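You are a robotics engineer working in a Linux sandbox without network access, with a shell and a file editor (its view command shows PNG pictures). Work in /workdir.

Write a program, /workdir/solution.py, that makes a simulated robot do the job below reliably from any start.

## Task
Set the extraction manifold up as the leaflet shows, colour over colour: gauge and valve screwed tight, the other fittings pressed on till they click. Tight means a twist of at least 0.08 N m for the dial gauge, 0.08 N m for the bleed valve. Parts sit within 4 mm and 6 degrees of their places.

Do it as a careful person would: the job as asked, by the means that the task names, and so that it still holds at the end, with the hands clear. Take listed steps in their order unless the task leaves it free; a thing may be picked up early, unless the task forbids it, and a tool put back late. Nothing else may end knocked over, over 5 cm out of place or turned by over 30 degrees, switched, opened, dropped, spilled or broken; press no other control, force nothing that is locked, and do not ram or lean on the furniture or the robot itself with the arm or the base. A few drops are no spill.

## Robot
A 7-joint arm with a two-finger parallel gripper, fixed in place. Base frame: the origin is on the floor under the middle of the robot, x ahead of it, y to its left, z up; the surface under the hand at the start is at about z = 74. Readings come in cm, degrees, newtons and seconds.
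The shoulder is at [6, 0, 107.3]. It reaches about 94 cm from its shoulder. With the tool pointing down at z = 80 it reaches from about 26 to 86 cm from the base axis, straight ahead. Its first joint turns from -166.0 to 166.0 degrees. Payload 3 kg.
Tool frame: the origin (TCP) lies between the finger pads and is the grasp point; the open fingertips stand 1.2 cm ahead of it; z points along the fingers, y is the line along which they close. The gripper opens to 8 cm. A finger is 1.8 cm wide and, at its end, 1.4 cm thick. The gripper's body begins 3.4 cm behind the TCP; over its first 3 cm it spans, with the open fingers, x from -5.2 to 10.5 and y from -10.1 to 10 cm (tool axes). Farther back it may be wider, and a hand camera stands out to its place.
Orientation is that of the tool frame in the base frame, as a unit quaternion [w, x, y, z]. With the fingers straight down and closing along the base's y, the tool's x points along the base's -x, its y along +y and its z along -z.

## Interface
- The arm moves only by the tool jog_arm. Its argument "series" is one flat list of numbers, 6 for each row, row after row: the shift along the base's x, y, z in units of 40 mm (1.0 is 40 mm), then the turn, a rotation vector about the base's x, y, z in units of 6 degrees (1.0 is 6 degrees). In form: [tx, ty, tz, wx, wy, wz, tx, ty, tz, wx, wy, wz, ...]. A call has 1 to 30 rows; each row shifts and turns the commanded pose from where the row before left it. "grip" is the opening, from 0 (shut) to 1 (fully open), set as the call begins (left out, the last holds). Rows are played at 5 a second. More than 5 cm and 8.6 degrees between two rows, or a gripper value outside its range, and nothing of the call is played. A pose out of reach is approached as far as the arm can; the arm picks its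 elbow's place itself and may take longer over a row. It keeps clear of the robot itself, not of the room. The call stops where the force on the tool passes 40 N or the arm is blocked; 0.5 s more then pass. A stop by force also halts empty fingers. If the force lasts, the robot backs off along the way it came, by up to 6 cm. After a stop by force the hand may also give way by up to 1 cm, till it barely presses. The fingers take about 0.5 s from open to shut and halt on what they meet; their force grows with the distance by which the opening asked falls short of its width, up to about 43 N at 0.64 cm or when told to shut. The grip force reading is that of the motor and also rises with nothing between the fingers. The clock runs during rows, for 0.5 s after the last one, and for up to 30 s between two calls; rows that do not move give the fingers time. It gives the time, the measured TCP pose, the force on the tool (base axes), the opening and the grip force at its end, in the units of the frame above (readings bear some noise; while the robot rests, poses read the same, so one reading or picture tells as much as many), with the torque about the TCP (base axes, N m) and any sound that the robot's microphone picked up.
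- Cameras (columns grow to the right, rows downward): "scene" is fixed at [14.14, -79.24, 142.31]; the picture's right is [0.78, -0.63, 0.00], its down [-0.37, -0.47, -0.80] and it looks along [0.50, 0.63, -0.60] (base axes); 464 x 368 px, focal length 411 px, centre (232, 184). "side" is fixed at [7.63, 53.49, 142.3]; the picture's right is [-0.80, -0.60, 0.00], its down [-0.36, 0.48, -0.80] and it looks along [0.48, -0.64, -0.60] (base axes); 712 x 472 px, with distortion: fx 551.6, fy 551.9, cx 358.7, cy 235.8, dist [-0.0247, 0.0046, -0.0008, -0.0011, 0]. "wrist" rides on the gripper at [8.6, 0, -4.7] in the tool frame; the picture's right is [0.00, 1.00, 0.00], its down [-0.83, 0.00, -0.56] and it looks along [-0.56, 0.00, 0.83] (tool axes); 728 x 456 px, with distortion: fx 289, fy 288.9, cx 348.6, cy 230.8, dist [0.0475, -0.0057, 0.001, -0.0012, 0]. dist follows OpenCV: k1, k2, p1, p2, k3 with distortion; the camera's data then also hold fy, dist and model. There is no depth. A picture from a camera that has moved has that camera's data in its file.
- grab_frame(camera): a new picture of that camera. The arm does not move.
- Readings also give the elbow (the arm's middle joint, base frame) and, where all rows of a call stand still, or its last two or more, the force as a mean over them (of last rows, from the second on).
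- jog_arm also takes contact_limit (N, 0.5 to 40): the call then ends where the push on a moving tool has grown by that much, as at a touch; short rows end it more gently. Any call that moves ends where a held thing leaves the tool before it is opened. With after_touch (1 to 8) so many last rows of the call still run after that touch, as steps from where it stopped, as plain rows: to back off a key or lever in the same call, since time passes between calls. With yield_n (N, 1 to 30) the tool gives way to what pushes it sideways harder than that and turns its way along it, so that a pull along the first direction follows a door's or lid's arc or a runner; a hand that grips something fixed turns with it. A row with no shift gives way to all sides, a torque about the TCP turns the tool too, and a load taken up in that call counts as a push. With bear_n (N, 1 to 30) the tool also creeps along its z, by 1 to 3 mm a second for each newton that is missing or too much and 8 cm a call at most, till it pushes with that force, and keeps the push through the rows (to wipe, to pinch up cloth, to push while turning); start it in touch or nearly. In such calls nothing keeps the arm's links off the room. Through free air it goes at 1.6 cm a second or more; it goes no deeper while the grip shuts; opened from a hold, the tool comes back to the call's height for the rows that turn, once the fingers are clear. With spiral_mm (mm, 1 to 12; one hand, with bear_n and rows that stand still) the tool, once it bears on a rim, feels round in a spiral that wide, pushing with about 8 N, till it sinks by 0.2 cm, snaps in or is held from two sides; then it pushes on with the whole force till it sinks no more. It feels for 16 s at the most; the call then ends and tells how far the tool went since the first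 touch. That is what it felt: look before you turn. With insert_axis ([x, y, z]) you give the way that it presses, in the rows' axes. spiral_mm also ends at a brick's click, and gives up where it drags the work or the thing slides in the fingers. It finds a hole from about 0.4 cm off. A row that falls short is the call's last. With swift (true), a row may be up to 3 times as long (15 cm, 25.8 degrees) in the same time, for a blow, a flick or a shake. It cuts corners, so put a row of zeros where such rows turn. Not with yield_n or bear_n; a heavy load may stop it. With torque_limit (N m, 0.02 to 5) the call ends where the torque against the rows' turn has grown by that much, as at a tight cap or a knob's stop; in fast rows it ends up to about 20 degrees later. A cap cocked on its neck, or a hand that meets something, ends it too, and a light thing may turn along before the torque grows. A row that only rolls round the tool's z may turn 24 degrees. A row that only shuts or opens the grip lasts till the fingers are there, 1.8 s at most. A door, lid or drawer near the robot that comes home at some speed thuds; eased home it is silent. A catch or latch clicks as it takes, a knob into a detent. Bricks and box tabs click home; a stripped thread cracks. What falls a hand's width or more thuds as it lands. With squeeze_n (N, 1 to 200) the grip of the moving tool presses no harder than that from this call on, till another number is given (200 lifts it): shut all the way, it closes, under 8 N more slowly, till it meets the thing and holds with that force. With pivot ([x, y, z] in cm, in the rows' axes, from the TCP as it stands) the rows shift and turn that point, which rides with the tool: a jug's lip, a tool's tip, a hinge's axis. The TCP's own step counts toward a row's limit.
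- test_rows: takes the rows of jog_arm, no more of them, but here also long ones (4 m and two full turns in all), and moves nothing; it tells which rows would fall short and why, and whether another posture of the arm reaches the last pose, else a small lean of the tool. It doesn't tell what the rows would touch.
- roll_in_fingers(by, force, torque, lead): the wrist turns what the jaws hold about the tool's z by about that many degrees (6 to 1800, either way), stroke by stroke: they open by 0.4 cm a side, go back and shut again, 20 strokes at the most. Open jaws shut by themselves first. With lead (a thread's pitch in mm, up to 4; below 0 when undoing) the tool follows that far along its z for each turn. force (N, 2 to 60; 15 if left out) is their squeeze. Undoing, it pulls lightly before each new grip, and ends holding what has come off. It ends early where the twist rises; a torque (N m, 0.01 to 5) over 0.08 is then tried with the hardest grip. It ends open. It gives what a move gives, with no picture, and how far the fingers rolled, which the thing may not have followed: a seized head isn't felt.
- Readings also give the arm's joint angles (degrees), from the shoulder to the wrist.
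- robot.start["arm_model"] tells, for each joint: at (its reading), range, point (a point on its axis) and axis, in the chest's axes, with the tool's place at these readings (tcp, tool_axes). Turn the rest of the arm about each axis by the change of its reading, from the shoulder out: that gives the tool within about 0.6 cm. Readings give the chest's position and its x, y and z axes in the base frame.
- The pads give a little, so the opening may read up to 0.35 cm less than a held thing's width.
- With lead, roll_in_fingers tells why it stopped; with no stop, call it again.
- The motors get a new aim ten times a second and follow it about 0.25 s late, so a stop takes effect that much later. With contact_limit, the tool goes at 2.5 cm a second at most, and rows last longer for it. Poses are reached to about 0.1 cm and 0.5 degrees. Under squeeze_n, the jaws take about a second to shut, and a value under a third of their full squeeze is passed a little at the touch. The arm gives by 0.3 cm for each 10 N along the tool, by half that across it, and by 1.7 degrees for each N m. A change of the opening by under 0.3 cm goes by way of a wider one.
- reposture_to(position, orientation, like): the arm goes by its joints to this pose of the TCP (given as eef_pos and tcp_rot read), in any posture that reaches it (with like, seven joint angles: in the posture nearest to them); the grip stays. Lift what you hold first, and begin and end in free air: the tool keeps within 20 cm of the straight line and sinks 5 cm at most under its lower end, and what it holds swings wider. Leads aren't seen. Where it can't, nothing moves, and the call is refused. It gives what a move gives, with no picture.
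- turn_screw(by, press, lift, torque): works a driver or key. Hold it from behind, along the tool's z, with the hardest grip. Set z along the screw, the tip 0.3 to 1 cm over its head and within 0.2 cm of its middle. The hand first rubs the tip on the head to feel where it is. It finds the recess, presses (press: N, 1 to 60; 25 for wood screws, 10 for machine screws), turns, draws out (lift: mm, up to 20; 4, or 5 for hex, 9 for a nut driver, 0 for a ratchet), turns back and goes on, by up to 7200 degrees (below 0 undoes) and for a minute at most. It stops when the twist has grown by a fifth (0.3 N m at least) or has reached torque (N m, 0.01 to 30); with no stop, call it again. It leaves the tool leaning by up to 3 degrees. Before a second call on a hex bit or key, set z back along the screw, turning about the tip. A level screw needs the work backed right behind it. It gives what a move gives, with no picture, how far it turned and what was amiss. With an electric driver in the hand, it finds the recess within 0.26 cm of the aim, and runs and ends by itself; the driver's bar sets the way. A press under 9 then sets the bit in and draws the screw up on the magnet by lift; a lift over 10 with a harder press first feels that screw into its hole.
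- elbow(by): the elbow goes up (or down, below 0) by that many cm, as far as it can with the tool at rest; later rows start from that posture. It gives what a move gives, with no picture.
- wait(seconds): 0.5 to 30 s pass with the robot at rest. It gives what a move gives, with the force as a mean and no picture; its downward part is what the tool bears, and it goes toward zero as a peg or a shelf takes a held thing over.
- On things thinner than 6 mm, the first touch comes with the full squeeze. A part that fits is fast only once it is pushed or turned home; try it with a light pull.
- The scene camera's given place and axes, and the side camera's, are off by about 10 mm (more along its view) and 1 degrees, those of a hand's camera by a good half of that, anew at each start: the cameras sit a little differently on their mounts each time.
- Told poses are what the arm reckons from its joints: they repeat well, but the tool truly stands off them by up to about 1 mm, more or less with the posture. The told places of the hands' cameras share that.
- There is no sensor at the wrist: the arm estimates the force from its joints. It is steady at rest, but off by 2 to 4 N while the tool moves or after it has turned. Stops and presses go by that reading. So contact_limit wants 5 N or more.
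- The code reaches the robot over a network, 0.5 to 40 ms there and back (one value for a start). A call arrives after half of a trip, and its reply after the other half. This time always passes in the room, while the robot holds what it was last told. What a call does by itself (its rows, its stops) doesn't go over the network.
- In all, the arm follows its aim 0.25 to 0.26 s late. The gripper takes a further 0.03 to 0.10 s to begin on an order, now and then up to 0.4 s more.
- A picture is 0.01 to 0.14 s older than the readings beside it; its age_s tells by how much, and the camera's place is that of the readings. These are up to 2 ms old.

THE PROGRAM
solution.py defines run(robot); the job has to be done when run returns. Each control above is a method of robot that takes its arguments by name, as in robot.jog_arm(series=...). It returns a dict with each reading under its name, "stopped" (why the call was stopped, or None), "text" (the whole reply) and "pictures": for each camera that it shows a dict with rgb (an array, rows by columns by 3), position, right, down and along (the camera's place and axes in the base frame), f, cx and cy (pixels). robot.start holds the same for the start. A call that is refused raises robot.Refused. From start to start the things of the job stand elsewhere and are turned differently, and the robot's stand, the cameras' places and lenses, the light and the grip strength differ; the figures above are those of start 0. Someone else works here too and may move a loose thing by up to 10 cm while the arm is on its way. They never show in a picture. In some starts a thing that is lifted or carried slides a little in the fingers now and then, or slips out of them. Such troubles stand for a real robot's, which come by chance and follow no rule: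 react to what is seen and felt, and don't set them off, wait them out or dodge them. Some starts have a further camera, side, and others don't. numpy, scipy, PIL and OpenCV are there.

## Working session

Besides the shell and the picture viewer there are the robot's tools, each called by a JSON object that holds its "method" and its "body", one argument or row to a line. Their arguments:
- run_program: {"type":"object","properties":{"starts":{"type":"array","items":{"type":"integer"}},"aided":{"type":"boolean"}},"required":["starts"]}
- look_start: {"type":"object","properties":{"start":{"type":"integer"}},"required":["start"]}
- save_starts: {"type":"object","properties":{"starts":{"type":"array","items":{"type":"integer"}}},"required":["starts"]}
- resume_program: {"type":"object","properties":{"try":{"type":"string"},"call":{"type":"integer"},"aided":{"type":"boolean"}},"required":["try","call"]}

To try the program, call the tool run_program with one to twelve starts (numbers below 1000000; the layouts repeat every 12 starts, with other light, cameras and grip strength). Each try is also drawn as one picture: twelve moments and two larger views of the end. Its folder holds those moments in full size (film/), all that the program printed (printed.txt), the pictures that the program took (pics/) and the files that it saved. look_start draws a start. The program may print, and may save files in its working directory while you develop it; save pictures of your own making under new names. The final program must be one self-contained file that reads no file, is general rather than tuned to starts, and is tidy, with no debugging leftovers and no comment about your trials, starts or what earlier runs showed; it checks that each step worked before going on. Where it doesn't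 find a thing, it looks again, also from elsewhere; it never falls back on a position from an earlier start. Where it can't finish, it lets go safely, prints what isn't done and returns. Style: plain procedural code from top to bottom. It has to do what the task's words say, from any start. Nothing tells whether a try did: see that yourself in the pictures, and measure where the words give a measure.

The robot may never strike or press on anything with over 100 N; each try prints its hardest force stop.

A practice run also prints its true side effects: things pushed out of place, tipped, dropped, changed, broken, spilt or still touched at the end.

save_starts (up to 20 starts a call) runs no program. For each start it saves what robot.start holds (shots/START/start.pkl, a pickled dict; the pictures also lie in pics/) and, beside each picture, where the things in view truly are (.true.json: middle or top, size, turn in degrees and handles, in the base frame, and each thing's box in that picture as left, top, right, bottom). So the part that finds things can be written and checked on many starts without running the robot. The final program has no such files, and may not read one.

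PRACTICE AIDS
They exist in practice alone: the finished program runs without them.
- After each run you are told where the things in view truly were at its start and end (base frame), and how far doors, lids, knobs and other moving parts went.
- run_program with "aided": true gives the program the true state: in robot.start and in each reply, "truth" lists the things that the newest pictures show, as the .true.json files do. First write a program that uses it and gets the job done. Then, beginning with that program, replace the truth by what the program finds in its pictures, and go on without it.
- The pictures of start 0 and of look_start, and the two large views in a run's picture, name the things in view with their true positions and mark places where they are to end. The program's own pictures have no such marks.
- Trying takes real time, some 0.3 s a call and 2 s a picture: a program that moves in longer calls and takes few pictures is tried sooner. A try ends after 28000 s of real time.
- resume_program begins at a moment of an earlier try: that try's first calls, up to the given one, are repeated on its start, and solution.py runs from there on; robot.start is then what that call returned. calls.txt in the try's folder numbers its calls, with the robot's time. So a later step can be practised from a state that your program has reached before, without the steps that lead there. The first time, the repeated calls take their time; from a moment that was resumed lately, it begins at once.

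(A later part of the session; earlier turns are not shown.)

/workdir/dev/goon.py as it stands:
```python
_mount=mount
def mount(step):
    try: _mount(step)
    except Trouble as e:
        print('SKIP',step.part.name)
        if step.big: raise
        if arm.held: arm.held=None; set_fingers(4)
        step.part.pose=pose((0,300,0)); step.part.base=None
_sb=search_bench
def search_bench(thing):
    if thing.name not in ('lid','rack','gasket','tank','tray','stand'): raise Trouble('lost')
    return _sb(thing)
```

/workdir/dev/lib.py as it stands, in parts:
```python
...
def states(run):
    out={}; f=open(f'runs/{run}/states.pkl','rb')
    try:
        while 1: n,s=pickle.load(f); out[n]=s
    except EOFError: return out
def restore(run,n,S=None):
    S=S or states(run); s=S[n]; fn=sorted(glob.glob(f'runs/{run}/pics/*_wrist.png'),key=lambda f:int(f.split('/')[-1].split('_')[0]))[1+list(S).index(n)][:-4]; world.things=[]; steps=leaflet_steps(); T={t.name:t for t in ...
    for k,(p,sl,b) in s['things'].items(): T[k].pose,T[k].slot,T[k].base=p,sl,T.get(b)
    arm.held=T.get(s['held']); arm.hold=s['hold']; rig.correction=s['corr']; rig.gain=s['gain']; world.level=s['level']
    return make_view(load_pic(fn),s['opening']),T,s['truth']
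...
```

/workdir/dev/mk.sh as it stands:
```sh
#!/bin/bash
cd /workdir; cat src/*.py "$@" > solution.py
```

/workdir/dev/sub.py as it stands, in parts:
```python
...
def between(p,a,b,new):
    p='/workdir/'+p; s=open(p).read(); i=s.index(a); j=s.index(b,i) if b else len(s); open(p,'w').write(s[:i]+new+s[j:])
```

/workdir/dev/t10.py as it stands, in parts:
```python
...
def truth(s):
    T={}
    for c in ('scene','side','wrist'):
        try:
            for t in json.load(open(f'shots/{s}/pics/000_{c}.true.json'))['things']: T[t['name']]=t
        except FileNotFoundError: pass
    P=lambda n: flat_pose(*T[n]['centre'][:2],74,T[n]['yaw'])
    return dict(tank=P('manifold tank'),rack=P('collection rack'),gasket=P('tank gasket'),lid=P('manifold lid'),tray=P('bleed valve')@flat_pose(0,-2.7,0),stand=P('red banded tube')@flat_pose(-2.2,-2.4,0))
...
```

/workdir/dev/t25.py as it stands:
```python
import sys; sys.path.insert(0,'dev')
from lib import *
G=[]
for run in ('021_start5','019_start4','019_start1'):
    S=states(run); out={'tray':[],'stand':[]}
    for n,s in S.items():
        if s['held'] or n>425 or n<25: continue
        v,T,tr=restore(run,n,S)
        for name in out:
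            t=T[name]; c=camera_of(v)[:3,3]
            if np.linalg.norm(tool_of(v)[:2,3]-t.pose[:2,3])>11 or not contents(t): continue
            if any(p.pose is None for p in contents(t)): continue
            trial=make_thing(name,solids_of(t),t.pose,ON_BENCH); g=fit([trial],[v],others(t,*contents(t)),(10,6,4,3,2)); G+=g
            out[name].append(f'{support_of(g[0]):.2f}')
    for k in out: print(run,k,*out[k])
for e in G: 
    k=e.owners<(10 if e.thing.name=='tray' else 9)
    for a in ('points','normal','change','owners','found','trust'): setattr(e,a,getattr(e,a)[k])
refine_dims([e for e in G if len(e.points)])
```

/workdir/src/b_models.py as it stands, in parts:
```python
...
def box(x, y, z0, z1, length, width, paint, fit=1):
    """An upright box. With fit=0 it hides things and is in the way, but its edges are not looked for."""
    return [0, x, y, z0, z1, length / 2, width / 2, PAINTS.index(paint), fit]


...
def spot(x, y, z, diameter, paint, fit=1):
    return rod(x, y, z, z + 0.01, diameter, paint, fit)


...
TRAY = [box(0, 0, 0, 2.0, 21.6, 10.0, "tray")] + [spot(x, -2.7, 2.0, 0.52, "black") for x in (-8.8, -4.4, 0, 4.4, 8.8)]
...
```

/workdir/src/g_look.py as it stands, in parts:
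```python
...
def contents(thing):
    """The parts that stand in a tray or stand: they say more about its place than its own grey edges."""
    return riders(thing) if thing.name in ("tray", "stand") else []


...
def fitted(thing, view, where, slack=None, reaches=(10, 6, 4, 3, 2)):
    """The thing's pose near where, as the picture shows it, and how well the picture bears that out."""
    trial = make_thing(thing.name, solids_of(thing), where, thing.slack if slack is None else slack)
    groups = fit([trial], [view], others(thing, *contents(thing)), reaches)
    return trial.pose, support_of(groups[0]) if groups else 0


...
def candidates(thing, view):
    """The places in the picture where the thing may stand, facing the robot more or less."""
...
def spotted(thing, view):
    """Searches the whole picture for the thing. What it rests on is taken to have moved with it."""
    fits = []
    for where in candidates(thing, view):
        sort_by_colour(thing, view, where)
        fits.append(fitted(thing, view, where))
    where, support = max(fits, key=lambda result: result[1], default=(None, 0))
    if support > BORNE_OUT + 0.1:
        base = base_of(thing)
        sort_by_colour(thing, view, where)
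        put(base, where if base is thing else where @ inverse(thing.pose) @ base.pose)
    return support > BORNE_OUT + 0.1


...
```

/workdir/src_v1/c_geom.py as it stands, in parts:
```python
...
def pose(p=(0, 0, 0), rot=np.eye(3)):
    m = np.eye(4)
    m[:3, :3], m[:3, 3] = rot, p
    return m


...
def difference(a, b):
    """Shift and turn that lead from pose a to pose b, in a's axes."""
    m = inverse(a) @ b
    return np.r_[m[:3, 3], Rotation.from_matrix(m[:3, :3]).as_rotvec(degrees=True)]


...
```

```bash
cd /workdir && python3 - <<'E'
import sys; sys.path.insert(0,'dev'); from sub import *
between('src/b_models.py','TRAY = [','LEAFLET = [','''TRAY = [box(0, 0, 0, 2.0, 21.6, 10.0, "tray"), box(0, 0, 0, 0.01, 22.1, 10.5, "vague", 0)]
TRAY += [spot(x, -2.7, 2.0, 0.5, "black") for x in (-8.8, -4.4, 0, 4.4, 8.8)]
TRAY += [spot(x, 2.7, 2.0, width, "black") for x, width in ((-7.8, 1.0), (0, 0.8), (4.4, 0.7), (8.8, 0.5))]
STAND = [box(0, 0, 0, 3.1, 18.05, 9.05, "tray"), box(0, 0, 0, 0.01, 18.55, 9.55, "vague", 0)]
STAND += [spot(x, y, 3.1, 1.75, "black") for x in (-6.6, -2.2, 2.2, 6.6) for y in (-2.4, 2.4)]
''')
E
python3 dev/t25.py | head -6; cat dev/t_survey.py | head -20
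```

```text
021_start5 tray 0.92 0.93 0.95 0.88 0.92 0.85 0.93 0.94 0.97 0.90 0.96 0.88 0.93 0.89 0.93 0.83 0.99 1.00
021_start5 stand 0.70 0.52 0.72 0.69 0.73 0.71 0.75 0.70 0.66 0.67 0.77 0.75 0.93 0.45 0.90 0.88
019_start4 tray 0.93 0.88 0.91 0.86 0.94 0.95 0.93 0.87 0.87 0.92 0.93 0.89 0.86 0.88 0.83 0.92 0.92 0.88 0.84
019_start4 stand 0.69 0.67 0.74 0.68 0.74 0.67 0.82 0.77 0.90 0.94 0.92 0.84 0.94 0.84 0.93 0.91
019_start1 tray 0.93 0.90 0.90 0.83 0.95 0.96 0.94 0.87 0.90 0.93 0.90 0.90 0.85 0.88 0.85 0.92 0.92 0.92 0.82 0.76
019_start1 stand 0.75 0.66 0.78 0.72 0.75 0.67 0.88 0.83 0.90 0.85 0.92 0.78 0.94 0.82 0.93 0.83
import sys,time; sys.path.insert(0,'dev')
from lib import *
from t10 import truth
for s in (13,14,15,16,18):
    V,c,l,lp=pickle.load(open(f'runs/012_start{s}/views.pkl','rb')); V=[Record(**v) for v in V]
    for v in V: v.image=v.image.astype(np.float32)
    for k in (7,8,9,0):
        world.things=[]; steps=leaflet_steps(); rig.correction=c; world.level=l; world.things[0].pose=lp; T=truth(s)
        line=f'{s} v{k}:'
        for t in [t for t in world.things if t.pose is None and t.base is None]:
            t0=time.time(); ok=spotted(t,V[k])
            if ok:
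                sup=fitted(t,V[k],t.pose)[1]
                d=difference(T[t.name],t.pose) if t.name in T else np.r_[t.pose[:3,3],0,0,yaw_of(t.pose)]
                line+=f' | {t.name} {sup:.2f} {d[0]:.2f} {d[1]:.2f} {d[5]:.1f}'
        print(line)
```

```bash
cd /workdir && python3 - <<'E'
import sys; sys.path.insert(0,'dev'); from sub import *
sub('src/g_look.py','''    fits = []
    for where in candidates(thing, view):
''','''    fits, places = [], candidates(thing, view)
    if contents(thing):  # the rows look much the same when shifted by one slot
        places += [where @ pose((shift, 0, 0)) for where in places[:1] for shift in (-4.4, 4.4)]
    for where in places:
''')
E
python3 dev/t_survey.py 2>&1 | cut -c1-230; cat > dev/t26.py <<'E'
import sys; sys.path.insert(0,'dev')
from lib import *
from t10 import truth
run='021_start5'; S=states(run)
for n in (16,18,20,22):
    if n not in S: continue
    v,T,tr=restore(run,n,S); T['stand'].pose=None
    for p in contents(T['stand']): p.pose=None
    ok=spotted(T['stand'],v); print(n,ok,ok and (difference(truth(5)['stand'],T['stand'].pose),fitted(T['stand'],v,T['stand'].pose)[1]))
E
python3 dev/t26.py
```

```text
13 v7: | leaflet 1.00 79.02 -28.65 -85.9
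13 v8: | rack 0.97 0.02 0.01 -0.0 | stand 0.67 -0.02 0.07 -0.4
13 v9: | rack 0.99 0.04 0.03 -0.0 | gasket 1.00 0.09 -0.05 0.2 | tank 1.00 0.09 -0.03 -0.5 | stand 0.81 -0.01 0.14 -0.4
13 v0: | tank 0.98 0.02 -0.09 -0.5 | tray 0.91 0.06 -0.09 0.2 | leaflet 0.96 79.39 -28.43 -86.0
14 v7: | tank 0.88 -0.04 0.03 0.0 | leaflet 1.00 81.51 -24.72 -88.5
14 v8: | rack 1.00 -0.03 0.08 0.0 | gasket 0.98 0.01 0.05 -0.2 | tank 1.00 0.02 0.03 0.0 | stand 0.76 -0.04 0.10 -0.4 | leaflet 1.00 81.74 -24.87 -88.5
14 v9: | rack 0.97 -0.05 0.13 0.2 | gasket 1.00 -0.05 0.03 -0.3 | tank 1.00 0.02 0.02 -0.0 | stand 0.88 -0.05 0.13 -0.5
14 v0: | tank 1.00 -0.07 0.02 -0.0 | tray 0.95 -0.08 -0.02 -0.4 | leaflet 0.89 81.95 -24.39 -88.5
15 v7: | leaflet 1.00 82.32 -25.83 -86.3
15 v8: | rack 0.98 -0.07 0.07 -0.5 | tank 1.00 -0.01 0.08 -0.1 | stand 0.79 0.05 0.06 0.4 | leaflet 1.00 82.47 -26.03 -86.3
15 v9: | rack 0.94 -0.09 0.17 -0.4 | gasket 1.00 -0.00 0.02 -0.4 | tank 0.96 -0.04 0.12 -0.3 | stand 0.81 0.10 0.24 0.3
15 v0: | gasket 0.93 -0.04 0.01 -0.5 | tank 1.00 -0.09 0.06 -0.2 | tray 0.92 -0.05 0.03 -0.3 | leaflet 0.87 82.46 -25.70 -86.3
16 v7: | leaflet 0.95 82.21 -21.95 -90.9
16 v8: | rack 0.97 -0.09 0.05 -0.4 | gasket 1.00 -0.06 0.03 -0.1 | stand 0.70 -0.05 0.13 0.1 | leaflet 1.00 82.37 -21.99 -91.0
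16 v9: | rack 0.94 0.00 0.07 -0.4 | gasket 1.00 -0.02 0.03 -0.2 | tank 1.00 0.04 -0.09 -0.4 | stand 0.85 0.06 0.05 -0.1
16 v0: | tank 0.94 -0.06 0.02 -0.4 | tray 0.91 -0.07 0.03 -0.3 | leaflet 1.00 82.30 -21.90 -90.9
18 v7: | tray 0.90 0.01 -0.03 0.2 | leaflet 1.00 82.61 -17.80 -88.9
18 v8: | rack 0.97 -0.03 0.07 0.2 | tank 1.00 0.04 0.05 0.4 | stand 0.75 -0.06 0.15 0.4 | leaflet 1.00 82.68 -17.67 -89.5
18 v9: | rack 0.95 -0.07 0.18 0.5 | gasket 1.00 -0.05 0.01 0.2 | tank 1.00 0.04 0.09 0.4 | stand 0.79 -0.08 0.28 0.0
18 v0: | tank 1.00 -0.01 -0.01 0.3 | tray 0.84 -0.06 -0.06 0.2 | leaflet 1.00 83.02 -17.99 -88.7
16 True (array([-0.308,  0.028,  0.027,  0.005,  0.027,  0.433]), np.float64(0.7097905731612608))
18 True (array([-0.179,  0.064, -0.008, -0.003,  0.001,  0.232]), np.float64(0.7086050548518956))
20 True (array([-0.198,  0.123, -0.007, -0.001, -0.002,  0.188]), np.float64(0.7922809434550664))
22 False False
```

```bash
cd /workdir && dev/mk.sh dev/log.py dev/goon.py
```

```text
(no output)
```

{"method": "run_program", "body": {
  "starts": [12,13,14,15,16,17,18,19,20,21,22,23],
  "aided": true
}}

```text
start 12: the program ran to its end; ended at 859 s after 455 calls; force stops 0; side effects: none; picture: runs/022_start12/film.png
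truly, at the start (base frame, cm): manifold tank middle [61.6, -10.1, 79.7], turned -110.0 degrees; collection rack middle [69.9, 18.8, 78.9], turned -88.0 degrees; tank gasket middle [56.4, 15.0, 74.5], turned -99.0 degrees; manifold lid middle [70.5, -36.2, 77.0], turned -108.0 degrees; red banded tube middle [85.6, 14.4, 78.9], turned -101.0 degrees; yellow banded tube middle [87.2, 23.1, 78.9], turned -101.0 degrees; green banded tube middle [84.8, 10.1, 78.9], turned -101.0 degrees; blue banded tube middle [86.4, 18.7, 78.9], turned -101.0 degrees; dial gauge middle [55.3, -33.6, 77.1], turned -113.0 degrees; bleed valve middle [52.3, -40.8, 76.9], turned -113.0 degrees; hose nipple middle [50.6, -44.8, 77.4], turned -113.0 degrees; port stopper middle [43.9, -46.8, 76.5], turned -113.0 degrees; port stopper middle [48.9, -48.9, 76.5], turned -113.0 degrees; red stopcock middle [48.6, -34.5, 77.2], turned -113.0 degrees; yellow stopcock middle [45.2, -42.6, 77.2], turned -113.0 degrees; green stopcock middle [50.3, -30.4, 77.2], turned -113.0 degrees
truly, at the end (base frame, cm): manifold tank middle [61.6, -10.1, 79.7], turned -110.0 degrees; collection rack middle [61.8, -10.0, 79.9], turned -110.0 degrees; tank gasket middle [61.7, -10.0, 85.3], turned -110.0 degrees; manifold lid middle [61.7, -10.0, 86.3], turned -110.0 degrees; red banded tube middle [61.6, -4.9, 79.7], turned -110.0 degrees; yellow banded tube middle [60.5, -7.9, 79.7], turned -110.0 degrees; green banded tube middle [59.4, -10.7, 79.7], turned -110.0 degrees; blue banded tube middle [58.4, -13.7, 79.7], turned -109.0 degrees; dial gauge middle [66.8, -4.2, 89.0], turned -103.0 degrees; bleed valve middle [63.2, -14.2, 88.8], turned -102.0 degrees; hose nipple middle [61.5, -18.9, 89.3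], turned -110.0 degrees; port stopper middle [62.5, -1.8, 88.4], turned 161.0 degrees; port stopper middle [57.1, -16.9, 88.4], turned -110.0 degrees; red stopcock middle [61.0, -4.7, 89.1], turned -109.0 degrees; yellow stopcock middle [59.9, -7.7, 89.1], turned -110.0 degrees; green stopcock middle [58.9, -10.7, 89.1], turned -110.0 degrees

start 13: the program ran to its end; ended at 867 s after 453 calls; force stops 0; side effects: none; picture: runs/022_start13/film.png
truly, at the start (base frame, cm): manifold tank middle [54.4, -11.4, 79.7], turned -95.0 degrees; collection rack middle [69.3, 13.5, 78.9], turned -90.0 degrees; tank gasket middle [47.6, 17.5, 74.5], turned -102.0 degrees; manifold lid middle [69.1, -39.2, 77.0], turned -96.0 degrees; red banded tube middle [85.1, 14.2, 78.9], turned -95.0 degrees; yellow banded tube middle [85.9, 22.9, 78.9], turned -95.0 degrees; green banded tube middle [84.7, 9.8, 78.9], turned -95.0 degrees; blue banded tube middle [85.5, 18.5, 78.9], turned -95.0 degrees; dial gauge middle [57.9, -30.2, 77.1], turned -101.0 degrees; bleed valve middle [56.5, -37.8, 76.9], turned -101.0 degrees; hose nipple middle [55.6, -42.1, 77.4], turned -101.0 degrees; port stopper middle [49.5, -45.4, 76.5], turned -101.0 degrees; port stopper middle [54.8, -46.5, 76.5], turned -101.0 degrees; red stopcock middle [51.6, -32.4, 77.2], turned -101.0 degrees; yellow stopcock middle [49.9, -41.0, 77.2], turned -101.0 degrees; green stopcock middle [52.4, -28.1, 77.2], turned -101.0 degrees
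truly, at the end (base frame, cm): manifold tank middle [54.4, -11.4, 79.7], turned -95.0 degrees; collection rack middle [54.5, -11.3, 79.9], turned -96.0 degrees; tank gasket middle [54.4, -11.4, 85.3], turned -96.0 degrees; manifold lid middle [54.3, -11.5, 86.3], turned -96.0 degrees; red banded tube middle [53.0, -6.4, 79.7], turned -103.0 degrees; yellow banded tube middle [52.7, -9.6, 79.7], turned -95.0 degrees; green banded tube middle [52.5, -12.7, 79.7], turned -96.0 degrees; blue banded tube middle [52.2, -15.9, 79.7], turned -84.0 degrees; dial gauge middle [57.8, -4.6, 89.0], turned -179.0 degrees; bleed valve middle [56.8, -15.2, 88.8], turned -88.0 degrees; hose nipple middle [56.3, -20.1, 89.3], turned -96.0 degrees; port stopper middle [53.1, -3.4, 88.4], turned 175.0 degrees; port stopper middle [54.5, -46.3, 76.6], turned -101.0 degrees; red stopcock middle [52.4, -6.5, 89.1], turned -95.0 degrees; yellow stopcock middle [52.1, -9.7, 89.1], turned -96.0 degrees; green stopcock middle [51.8, -12.8, 89.1], turned -99.0 degrees
Once more: the right stopper slipped out of the fingers.
Once more: lost.
Once more: lost.
SKIP right stopper

start 14: the program ran to its end; ended at 857 s after 469 calls; force stops 0; side effects: none; picture: runs/022_start14/film.png
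truly, at the start (base frame, cm): manifold tank middle [59.5, -10.9, 79.7], turned -74.0 degrees; collection rack middle [69.1, 14.8, 78.9], turned -90.0 degrees; tank gasket middle [55.0, 19.0, 74.5], turned -102.0 degrees; manifold lid middle [70.9, -38.9, 77.0], turned -94.0 degrees; red banded tube middle [83.9, 11.1, 78.9], turned -84.0 degrees; yellow banded tube middle [83.0, 19.9, 78.9], turned -84.0 degrees; green banded tube middle [84.3, 6.7, 78.9], turned -84.0 degrees; blue banded tube middle [83.4, 15.5, 78.9], turned -84.0 degrees; dial gauge middle [49.2, -28.7, 77.1], turned -71.0 degrees; bleed valve middle [51.7, -36.1, 76.9], turned -71.0 degrees; hose nipple middle [53.1, -40.2, 77.4], turned -71.0 degrees; port stopper middle [49.4, -46.1, 76.5], turned -71.0 degrees; port stopper middle [54.5, -44.4, 76.5], turned -71.0 degrees; red stopcock middle [44.8, -33.8, 77.2], turned -71.0 degrees; yellow stopcock middle [47.6, -42.1, 77.2], turned -71.0 degrees; green stopcock middle [43.4, -29.6, 77.2], turned -71.0 degrees
truly, at the end (base frame, cm): manifold tank middle [59.5, -10.9, 79.7], turned -74.0 degrees; collection rack middle [59.6, -10.7, 79.9], turned -74.0 degrees; tank gasket middle [59.6, -11.0, 85.3], turned -74.0 degrees; manifold lid middle [59.5, -10.9, 86.3], turned -74.0 degrees; red banded tube middle [56.5, -6.7, 79.7], turned -73.0 degrees; yellow banded tube middle [57.3, -9.7, 79.7], turned -74.0 degrees; green banded tube middle [58.2, -12.7, 79.7], turned -33.0 degrees; blue banded tube middle [59.0, -15.9, 79.7], turned -75.0 degrees; dial gauge middle [60.2, -3.3, 89.0], turned -67.0 degrees; bleed valve middle [63.2, -13.4, 88.8], turned -63.0 degrees; hose nipple middle [64.5, -18.2, 89.3], turned -74.0 degrees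; port stopper middle [55.4, -3.8, 88.4], turned 172.0 degrees; port stopper middle [59.8, -19.2, 88.4], turned -74.0 degrees; red stopcock middle [55.9, -7.0, 89.1], turned -74.0 degrees; yellow stopcock middle [56.7, -10.1, 89.1], turned -74.0 degrees; green stopcock middle [57.6, -13.2, 89.1], turned -73.0 degrees
Once more: the rack slipped out of the fingers.

start 15: the program ran to its end; ended at 844 s after 458 calls; force stops 0; side effects: none; picture: runs/022_start15/film.png
truly, at the start (base frame, cm): manifold tank middle [59.6, -10.2, 79.7], turned -94.0 degrees; collection rack middle [68.4, 15.3, 78.9], turned -88.0 degrees; tank gasket middle [43.1, 10.4, 74.5], turned -94.0 degrees; manifold lid middle [67.9, -38.7, 77.0], turned -114.0 degrees; red banded tube middle [86.0, 16.9, 78.9], turned -71.0 degrees; yellow banded tube middle [83.0, 25.1, 78.9], turned -71.0 degrees; green banded tube middle [87.5, 12.7, 78.9], turned -71.0 degrees; blue banded tube middle [84.5, 21.0, 78.9], turned -71.0 degrees; dial gauge middle [52.6, -28.2, 77.1], turned -102.0 degrees; bleed valve middle [50.9, -35.8, 76.9], turned -102.0 degrees; hose nipple middle [50.0, -40.1, 77.4], turned -102.0 degrees; port stopper middle [43.8, -43.3, 76.5], turned -102.0 degrees; port stopper middle [49.1, -44.4, 76.5], turned -102.0 degrees; red stopcock middle [46.2, -30.3, 77.2], turned -102.0 degrees; yellow stopcock middle [44.3, -38.9, 77.2], turned -102.0 degrees; green stopcock middle [47.1, -26.0, 77.2], turned -102.0 degrees
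truly, at the end (base frame, cm): manifold tank middle [59.7, -10.2, 79.7], turned -94.0 degrees; collection rack middle [59.8, -10.0, 79.9], turned -94.0 degrees; tank gasket middle [59.7, -10.2, 85.3], turned -94.0 degrees; manifold lid middle [59.7, -10.2, 86.3], turned -94.0 degrees; red banded tube middle [58.2, -5.2, 79.7], turned -94.0 degrees; yellow banded tube middle [58.0, -8.3, 79.7], turned -94.0 degrees; green banded tube middle [57.6, -11.4, 79.7], turned -94.0 degrees; blue banded tube middle [57.4, -14.6, 79.7], turned -109.0 degrees; dial gauge middle [63.0, -3.3, 89.0], turned -177.0 degrees; bleed valve middle [62.2, -13.8, 88.8], turned -90.0 degrees; hose nipple middle [61.9, -18.8, 89.3], turned -95.0 degrees; port stopper middle [58.3, -2.1, 88.4], turned 176.0 degrees; port stopper middle [57.1, -18.0, 88.4], turned -98.0 degrees; red stopcock middle [57.6, -5.3, 89.1], turned -94.0 degrees; yellow stopcock middle [57.4, -8.4, 89.1], turned -94.0 degrees; green stopcock middle [57.2, -11.6, 89.1], turned -94.0 degrees

start 16: the program ran to its end; ended at 852 s after 457 calls; force stops 1, the hardest at 40 N; side effects: none; picture: runs/022_start16/film.png
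truly, at the start (base frame, cm): manifold tank middle [56.8, -9.4, 79.7], turned -70.0 degrees; collection rack middle [68.5, 17.8, 78.9], turned -93.0 degrees; tank gasket middle [52.9, 16.8, 74.5], turned -73.0 degrees; manifold lid middle [69.6, -37.5, 77.0], turned -117.0 degrees; red banded tube middle [86.1, 16.2, 78.9], turned -77.0 degrees; yellow banded tube middle [84.1, 24.8, 78.9], turned -77.0 degrees; green banded tube middle [87.1, 11.9, 78.9], turned -77.0 degrees; blue banded tube middle [85.1, 20.5, 78.9], turned -77.0 degrees; dial gauge middle [54.9, -29.9, 77.1], turned -103.0 degrees; bleed valve middle [53.1, -37.5, 76.9], turned -103.0 degrees; hose nipple middle [52.1, -41.8, 77.4], turned -103.0 degrees; port stopper middle [45.8, -44.8, 76.5], turned -103.0 degrees; port stopper middle [51.1, -46.1, 76.5], turned -103.0 degrees; red stopcock middle [48.5, -31.9, 77.2], turned -103.0 degrees; yellow stopcock middle [46.4, -40.5, 77.2], turned -103.0 degrees; green stopcock middle [49.5, -27.6, 77.2], turned -103.0 degrees
truly, at the end (base frame, cm): manifold tank middle [56.8, -9.4, 79.7], turned -70.0 degrees; collection rack middle [56.8, -9.3, 79.9], turned -71.0 degrees; tank gasket middle [56.7, -9.5, 85.3], turned -70.0 degrees; manifold lid middle [56.8, -9.5, 86.3], turned -71.0 degrees; red banded tube middle [53.4, -5.5, 79.7], turned -70.0 degrees; yellow banded tube middle [54.5, -8.5, 79.7], turned -71.0 degrees; green banded tube middle [55.5, -11.4, 79.7], turned -72.0 degrees; blue banded tube middle [56.6, -14.4, 79.7], turned -70.0 degrees; dial gauge middle [57.1, -1.8, 89.0], turned -152.0 degrees; bleed valve middle [60.6, -11.8, 88.8], turned 120.0 degrees; hose nipple middle [62.3, -16.5, 89.3], turned -70.0 degrees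; port stopper middle [52.3, -2.6, 88.4], turned -160.0 degrees; port stopper middle [57.6, -17.7, 88.4], turned -70.0 degrees; red stopcock middle [53.0, -5.8, 89.1], turned -70.0 degrees; yellow stopcock middle [54.0, -8.8, 89.1], turned -71.0 degrees; green stopcock middle [55.1, -11.8, 89.1], turned -70.0 degrees

start 17: the program ran to its end; ended at 900 s after 483 calls; force stops 1, the hardest at 40 N; side effects: none; picture: runs/022_start17/film.png
truly, at the start (base frame, cm): manifold tank middle [58.2, -11.5, 79.7], turned -109.0 degrees; collection rack middle [69.1, 16.1, 78.9], turned -100.0 degrees; tank gasket middle [44.4, 15.9, 74.5], turned -84.0 degrees; manifold lid middle [71.4, -38.6, 77.0], turned -92.0 degrees; red banded tube middle [86.0, 13.3, 78.9], turned -77.0 degrees; yellow banded tube middle [84.0, 21.9, 78.9], turned -77.0 degrees; green banded tube middle [87.0, 9.0, 78.9], turned -77.0 degrees; blue banded tube middle [85.0, 17.6, 78.9], turned -77.0 degrees; dial gauge middle [58.3, -31.2, 77.1], turned -111.0 degrees; bleed valve middle [55.5, -38.5, 76.9], turned -111.0 degrees; hose nipple middle [53.9, -42.6, 77.4], turned -111.0 degrees; port stopper middle [47.3, -44.7, 76.5], turned -111.0 degrees; port stopper middle [52.3, -46.7, 76.5], turned -111.0 degrees; red stopcock middle [51.7, -32.2, 77.2], turned -111.0 degrees; yellow stopcock middle [48.5, -40.4, 77.2], turned -111.0 degrees; green stopcock middle [53.3, -28.2, 77.2], turned -111.0 degrees
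truly, at the end (base frame, cm): manifold tank middle [58.2, -11.5, 79.7], turned -109.0 degrees; collection rack middle [58.3, -11.4, 79.9], turned -109.0 degrees; tank gasket middle [58.2, -11.5, 85.3], turned -109.0 degrees; manifold lid middle [58.2, -11.5, 86.3], turned -109.0 degrees; red banded tube middle [58.0, -6.3, 79.7], turned -107.0 degrees; yellow banded tube middle [56.9, -9.3, 79.7], turned -109.0 degrees; green banded tube middle [55.8, -12.2, 79.7], turned -107.0 degrees; blue banded tube middle [54.9, -15.3, 79.7], turned -109.0 degrees; dial gauge middle [63.2, -5.6, 89.0], turned 168.0 degrees; bleed valve middle [59.7, -15.6, 88.8], turned -100.0 degrees; hose nipple middle [58.1, -20.3, 89.3], turned -109.0 degrees; port stopper middle [58.9, -3.3, 88.4], turned 161.0 degrees; port stopper middle [53.7, -18.4, 88.4], turned -109.0 degrees; red stopcock middle [57.4, -6.2, 89.1], turned -109.0 degrees; yellow stopcock middle [56.4, -9.2, 89.1], turned -109.0 degrees; green stopcock middle [55.3, -12.2, 89.1], turned -107.0 degrees
Once more: the gasket does not stay in one place.
Once more: the gasket does not stay in one place.
Once more: the fingers closed to 1.68 cm, which is not the blue stopcock.

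start 18: the program ran to its end; ended at 870 s after 456 calls; force stops 0; side effects: none; picture: runs/022_start18/film.png
truly, at the start (base frame, cm): manifold tank middle [56.7, -11.1, 79.7], turned -62.0 degrees; collection rack middle [67.9, 16.5, 78.9], turned -90.0 degrees; tank gasket middle [50.4, 18.9, 74.5], turned -90.0 degrees; manifold lid middle [74.3, -34.6, 77.0], turned -89.0 degrees; red banded tube middle [85.2, 16.8, 78.9], turned -80.0 degrees; yellow banded tube middle [83.7, 25.5, 78.9], turned -80.0 degrees; green banded tube middle [86.0, 12.5, 78.9], turned -80.0 degrees; blue banded tube middle [84.5, 21.1, 78.9], turned -80.0 degrees; dial gauge middle [59.4, -32.6, 77.1], turned -89.0 degrees; bleed valve middle [59.6, -40.4, 76.9], turned -89.0 degrees; hose nipple middle [59.7, -44.8, 77.4], turned -89.0 degrees; port stopper middle [54.3, -49.3, 76.5], turned -89.0 degrees; port stopper middle [59.7, -49.2, 76.5], turned -89.0 degrees; red stopcock middle [53.7, -36.1, 77.2], turned -89.0 degrees; yellow stopcock middle [53.8, -44.9, 77.2], turned -89.0 degrees; green stopcock middle [53.6, -31.7, 77.2], turned -89.0 degrees
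truly, at the end (base frame, cm): manifold tank middle [56.7, -11.1, 79.7], turned -62.0 degrees; collection rack middle [56.8, -10.9, 79.9], turned -62.0 degrees; tank gasket middle [56.8, -11.1, 85.3], turned -62.0 degrees; manifold lid middle [56.7, -11.2, 86.3], turned -61.0 degrees; red banded tube middle [52.7, -7.8, 79.7], turned -79.0 degrees; yellow banded tube middle [54.3, -10.4, 79.7], turned -71.0 degrees; green banded tube middle [55.7, -13.2, 79.7], turned -20.0 degrees; blue banded tube middle [57.3, -16.1, 79.7], turned -61.0 degrees; dial gauge middle [55.7, -3.5, 89.0], turned -143.0 degrees; bleed valve middle [60.8, -12.9, 88.8], turned -54.0 degrees; hose nipple middle [63.2, -17.2, 89.3], turned -62.0 degrees; port stopper middle [51.1, -5.1, 88.4], turned -167.0 degrees; port stopper middle [58.8, -19.2, 88.4], turned -61.0 degrees; red stopcock middle [52.4, -8.3, 89.1], turned -36.0 degrees; yellow stopcock middle [53.8, -11.0, 89.1], turned -61.0 degrees; green stopcock middle [55.3, -13.6, 89.1], turned -89.0 degrees
Once more: the green stopcock is not to be seen in its place.

start 19: the program ran to its end; ended at 908 s after 469 calls; force stops 0; side effects: none; picture: runs/022_start19/film.png
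truly, at the start (base frame, cm): manifold tank middle [55.8, -10.0, 79.7], turned -110.0 degrees; collection rack middle [69.5, 16.3, 78.9], turned -82.0 degrees; tank gasket middle [56.7, 14.4, 74.5], turned -92.0 degrees; manifold lid middle [71.9, -28.9, 77.0], turned -92.0 degrees; red banded tube middle [85.0, 15.0, 78.9], turned -97.0 degrees; yellow banded tube middle [86.1, 23.8, 78.9], turned -97.0 degrees; green banded tube middle [84.5, 10.7, 78.9], turned -97.0 degrees; blue banded tube middle [85.6, 19.4, 78.9], turned -97.0 degrees; dial gauge middle [54.5, -31.8, 77.1], turned -88.0 degrees; bleed valve middle [54.7, -39.6, 76.9], turned -88.0 degrees; hose nipple middle [54.9, -44.0, 77.4], turned -88.0 degrees; port stopper middle [49.6, -48.6, 76.5], turned -88.0 degrees; port stopper middle [55.0, -48.4, 76.5], turned -88.0 degrees; red stopcock middle [48.8, -35.4, 77.2], turned -88.0 degrees; yellow stopcock middle [49.0, -44.2, 77.2], turned -88.0 degrees; green stopcock middle [48.6, -31.0, 77.2], turned -88.0 degrees
truly, at the end (base frame, cm): manifold tank middle [55.8, -10.0, 79.7], turned -110.0 degrees; collection rack middle [56.0, -10.0, 79.9], turned -110.0 degrees; tank gasket middle [55.9, -10.0, 85.3], turned -110.0 degrees; manifold lid middle [55.8, -10.1, 86.3], turned -110.0 degrees; red banded tube middle [55.8, -4.9, 79.7], turned -92.0 degrees; yellow banded tube middle [54.7, -7.9, 79.7], turned -110.0 degrees; green banded tube middle [53.6, -10.7, 79.7], turned -68.0 degrees; blue banded tube middle [52.6, -13.8, 79.7], turned -110.0 degrees; dial gauge middle [60.9, -4.3, 89.0], turned 50.0 degrees; bleed valve middle [57.3, -14.2, 88.8], turned -103.0 degrees; hose nipple middle [55.6, -18.9, 89.3], turned -110.0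 degrees; port stopper middle [56.7, -1.9, 88.4], turned 160.0 degrees; port stopper middle [51.2, -16.9, 88.4], turned -110.0 degrees; red stopcock middle [55.2, -4.7, 89.1], turned -110.0 degrees; yellow stopcock middle [54.1, -7.7, 89.1], turned -110.0 degrees; green stopcock middle [48.7, -31.2, 77.2], turned -46.0 degrees
Once more: the green stopcock slipped out of the fingers.
Once more: lost.
Once more: lost.
SKIP green stopcock
Once more: the green cartridge did not click, -0.53 cm above its seat.
Once more: the green cartridge did not click, -0.53 cm above its seat.
Once more: the green cartridge did not click, -0.52 cm above its seat.
SKIP green cartridge
Once more: the hand met something on its way.
Once more: the hand met something on its way.
Once more: the blue cartridge did not click, -0.19 cm above its seat.
SKIP blue cartridge

start 20: the program ran to its end; ended at 843 s after 455 calls; force stops 0; side effects: none; picture: runs/022_start20/film.png
truly, at the start (base frame, cm): manifold tank middle [61.6, -9.9, 79.7], turned -63.0 degrees; collection rack middle [68.3, 14.1, 78.9], turned -86.0 degrees; tank gasket middle [55.0, 18.2, 74.5], turned -85.0 degrees; manifold lid middle [64.9, -38.8, 77.0], turned -92.0 degrees; red banded tube middle [86.8, 12.7, 78.9], turned -78.0 degrees; yellow banded tube middle [84.9, 21.3, 78.9], turned -78.0 degrees; green banded tube middle [87.7, 8.4, 78.9], turned -78.0 degrees; blue banded tube middle [85.8, 17.0, 78.9], turned -78.0 degrees; dial gauge middle [49.4, -27.2, 77.1], turned -81.0 degrees; bleed valve middle [50.5, -34.9, 76.9], turned -81.0 degrees; hose nipple middle [51.2, -39.3, 77.4], turned -81.0 degrees; port stopper middle [46.5, -44.4, 76.5], turned -81.0 degrees;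 port stopper middle [51.8, -43.6, 76.5], turned -81.0 degrees; red stopcock middle [44.1, -31.4, 77.2], turned -81.0 degrees; yellow stopcock middle [45.4, -40.1, 77.2], turned -81.0 degrees; green stopcock middle [43.5, -27.1, 77.2], turned -81.0 degrees
truly, at the end (base frame, cm): manifold tank middle [61.6, -9.9, 79.7], turned -63.0 degrees; collection rack middle [61.7, -9.8, 79.9], turned -63.0 degrees; tank gasket middle [61.7, -9.9, 85.3], turned -63.0 degrees; manifold lid middle [61.7, -10.0, 86.3], turned -63.0 degrees; red banded tube middle [57.7, -6.6, 79.7], turned -60.0 degrees; yellow banded tube middle [59.2, -9.3, 79.7], turned -63.0 degrees; green banded tube middle [60.6, -12.1, 79.7], turned -67.0 degrees; blue banded tube middle [62.1, -15.0, 79.7], turned -63.0 degrees; dial gauge middle [60.9, -2.3, 89.0], turned 133.0 degrees; bleed valve middle [65.8, -11.7, 88.8], turned -59.0 degrees; hose nipple middle [68.0, -16.1, 89.3], turned -62.0 degrees; port stopper middle [56.3, -3.8, 88.4], turned -153.0 degrees; port stopper middle [63.6, -18.0, 88.4], turned -63.0 degrees; red stopcock middle [57.4, -6.8, 89.1], turned -63.0 degrees; yellow stopcock middle [58.8, -9.7, 89.1], turned -63.0 degrees; green stopcock middle [60.3, -12.5, 89.1], turned -62.0 degrees

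start 21: the program ran to its end; ended at 748 s after 450 calls; force stops 0; side effects: none; picture: runs/022_start21/film.png
truly, at the start (base frame, cm): manifold tank middle [55.7, -9.8, 79.7], turned -94.0 degrees; collection rack middle [69.9, 9.8, 78.9], turned -90.0 degrees; tank gasket middle [55.3, 15.7, 74.5], turned -88.0 degrees; manifold lid middle [64.7, -39.4, 77.0], turned -86.0 degrees; red banded tube middle [84.2, 15.5, 78.9], turned -88.0 degrees; yellow banded tube middle [83.8, 24.3, 78.9], turned -88.0 degrees; green banded tube middle [84.3, 11.1, 78.9], turned -88.0 degrees; blue banded tube middle [84.0, 19.9, 78.9], turned -88.0 degrees; dial gauge middle [53.6, -27.8, 77.1], turned -108.0 degrees; bleed valve middle [51.1, -35.2, 76.9], turned -108.0 degrees; hose nipple middle [49.7, -39.3, 77.4], turned -108.0 degrees; port stopper middle [43.2, -41.8, 76.5], turned -108.0 degrees; port stopper middle [48.4, -43.5, 76.5], turned -108.0 degrees; red stopcock middle [47.0, -29.2, 77.2], turned -108.0 degrees; yellow stopcock middle [44.2, -37.5, 77.2], turned -108.0 degrees; green stopcock middle [48.3, -25.0, 77.2], turned -108.0 degrees
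truly, at the end (base frame, cm): manifold tank middle [55.7, -9.8, 79.7], turned -94.0 degrees; collection rack middle [55.8, -9.7, 79.9], turned -94.0 degrees; tank gasket middle [55.7, -9.8, 85.3], turned -94.0 degrees; manifold lid middle [55.6, -9.8, 86.3], turned -94.0 degrees; red banded tube middle [54.2, -4.8, 79.7], turned -77.0 degrees; yellow banded tube middle [54.0, -7.9, 79.7], turned -75.0 degrees; green banded tube middle [53.7, -11.0, 79.7], turned -108.0 degrees; blue banded tube middle [53.4, -14.3, 79.7], turned -103.0 degrees; dial gauge middle [64.7, -31.6, 75.9], turned -108.0 degrees; bleed valve middle [58.2, -13.4, 88.8], turned -87.0 degrees; hose nipple middle [57.8, -18.4, 89.3], turned -95.0 degrees; port stopper middle [54.3, -1.7, 88.4], turned 164.0 degrees; port stopper middle [53.0, -17.7, 88.4], turned -95.0 degrees; red stopcock middle [53.6, -4.9, 89.1], turned -94.0 degrees; yellow stopcock middle [53.3, -8.1, 89.1], turned -94.0 degrees; green stopcock middle [53.1, -11.2, 89.1], turned -94.0 degrees
Once more: the gauge slipped out of the fingers.
Once more: lost.
Once more: lost.
SKIP gauge

start 22: the program ran to its end; ended at 861 s after 462 calls; force stops 0; side effects: none; picture: runs/022_start22/film.png
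truly, at the start (base frame, cm): manifold tank middle [61.6, -9.6, 79.7], turned -100.0 degrees; collection rack middle [69.9, 13.5, 78.9], turned -91.0 degrees; tank gasket middle [53.8, 15.4, 74.5], turned -92.0 degrees; manifold lid middle [70.2, -35.1, 77.0], turned -85.0 degrees; red banded tube middle [85.3, 12.7, 78.9], turned -118.0 degrees; yellow banded tube middle [89.5, 20.5, 78.9], turned -118.0 degrees; green banded tube middle [83.2, 8.8, 78.9], turned -118.0 degrees; blue banded tube middle [87.4, 16.6, 78.9], turned -118.0 degrees; dial gauge middle [43.5, -16.0, 77.1], turned -67.0 degrees; bleed valve middle [46.5, -23.2, 76.9], turned -67.0 degrees; hose nipple middle [48.2, -27.2, 77.4], turned -67.0 degrees; port stopper middle [44.9, -33.4, 76.5], turned -67.0 degrees; port stopper middle [49.9, -31.3, 76.5], turned -67.0 degrees; red stopcock middle [39.5, -21.3, 77.2], turned -67.0 degrees; yellow stopcock middle [42.8, -29.5, 77.2], turned -67.0 degrees; green stopcock middle [37.8, -17.3, 77.2], turned -67.0 degrees
truly, at the end (base frame, cm): manifold tank middle [61.6, -9.6, 79.7], turned -100.0 degrees; collection rack middle [61.7, -9.5, 79.9], turned -100.0 degrees; tank gasket middle [61.6, -9.6, 85.3], turned -100.0 degrees; manifold lid middle [61.7, -9.7, 86.3], turned -100.0 degrees; red banded tube middle [60.6, -4.5, 79.7], turned -99.0 degrees; yellow banded tube middle [60.1, -7.6, 79.7], turned -142.0 degrees; green banded tube middle [59.5, -10.7, 79.7], turned -100.0 degrees; blue banded tube middle [59.0, -13.8, 79.7], turned -117.0 degrees; dial gauge middle [65.6, -3.1, 89.0], turned -92.0 degrees; bleed valve middle [63.9, -13.5, 88.8], turned -93.0 degrees; hose nipple middle [63.1, -18.5, 89.3], turned -99.0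 degrees; port stopper middle [61.0, -1.5, 88.4], turned 166.0 degrees; port stopper middle [58.4, -17.3, 88.4], turned -104.0 degrees; red stopcock middle [60.1, -4.6, 89.1], turned -100.0 degrees; yellow stopcock middle [59.6, -7.7, 89.1], turned -100.0 degrees; green stopcock middle [59.1, -10.7, 89.1], turned -125.0 degrees

start 23: the program ran to its end; ended at 868 s after 455 calls; force stops 0; side effects: none; picture: runs/022_start23/film.png
truly, at the start (base frame, cm): manifold tank middle [62.4, -9.2, 79.7], turned -111.0 degrees; collection rack middle [71.7, 16.7, 78.9], turned -94.0 degrees; tank gasket middle [57.6, 15.9, 74.5], turned -86.0 degrees; manifold lid middle [62.3, -40.4, 77.0], turned -98.0 degrees; red banded tube middle [87.8, 15.3, 78.9], turned -80.0 degrees; yellow banded tube middle [86.3, 23.9, 78.9], turned -80.0 degrees; green banded tube middle [88.6, 10.9, 78.9], turned -80.0 degrees; blue banded tube middle [87.0, 19.6, 78.9], turned -80.0 degrees; dial gauge middle [48.0, -25.0, 77.1], turned -97.0 degrees; bleed valve middle [47.0, -32.7, 76.9], turned -97.0 degrees; hose nipple middle [46.5, -37.1, 77.4], turned -97.0 degrees; port stopper middle [40.7, -40.9, 76.5], turned -97.0 degrees; port stopper middle [46.0, -41.5, 76.5], turned -97.0 degrees; red stopcock middle [41.8, -27.7, 77.2], turned -97.0 degrees; yellow stopcock middle [40.7, -36.4, 77.2], turned -97.0 degrees; green stopcock middle [42.3, -23.3, 77.2], turned -97.0 degrees
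truly, at the end (base frame, cm): manifold tank middle [62.4, -9.2, 79.7], turned -111.0 degrees; collection rack middle [62.6, -9.1, 79.9], turned -111.0 degrees; tank gasket middle [62.5, -9.2, 85.3], turned -111.0 degrees; manifold lid middle [62.5, -9.2, 86.3], turned -111.0 degrees; red banded tube middle [62.5, -4.0, 79.7], turned -111.0 degrees; yellow banded tube middle [61.3, -7.0, 79.7], turned -111.0 degrees; green banded tube middle [60.1, -9.8, 79.7], turned -111.0 degrees; blue banded tube middle [59.1, -12.8, 79.7], turned -112.0 degrees; dial gauge middle [67.7, -3.5, 89.0], turned 53.0 degrees; bleed valve middle [63.9, -13.4, 88.8], turned -103.0 degrees; hose nipple middle [62.1, -18.1, 89.3], turned -111.0 degrees; port stopper middle [63.5, -1.1, 88.4], turned 159.0 degrees; port stopper middle [57.7, -16.0, 88.4], turned -111.0 degrees; red stopcock middle [62.0, -3.9, 89.1], turned -111.0 degrees; yellow stopcock middle [60.8, -6.9, 89.1], turned -111.0 degrees; green stopcock middle [59.7, -9.9, 89.1], turned -111.0 degrees
```

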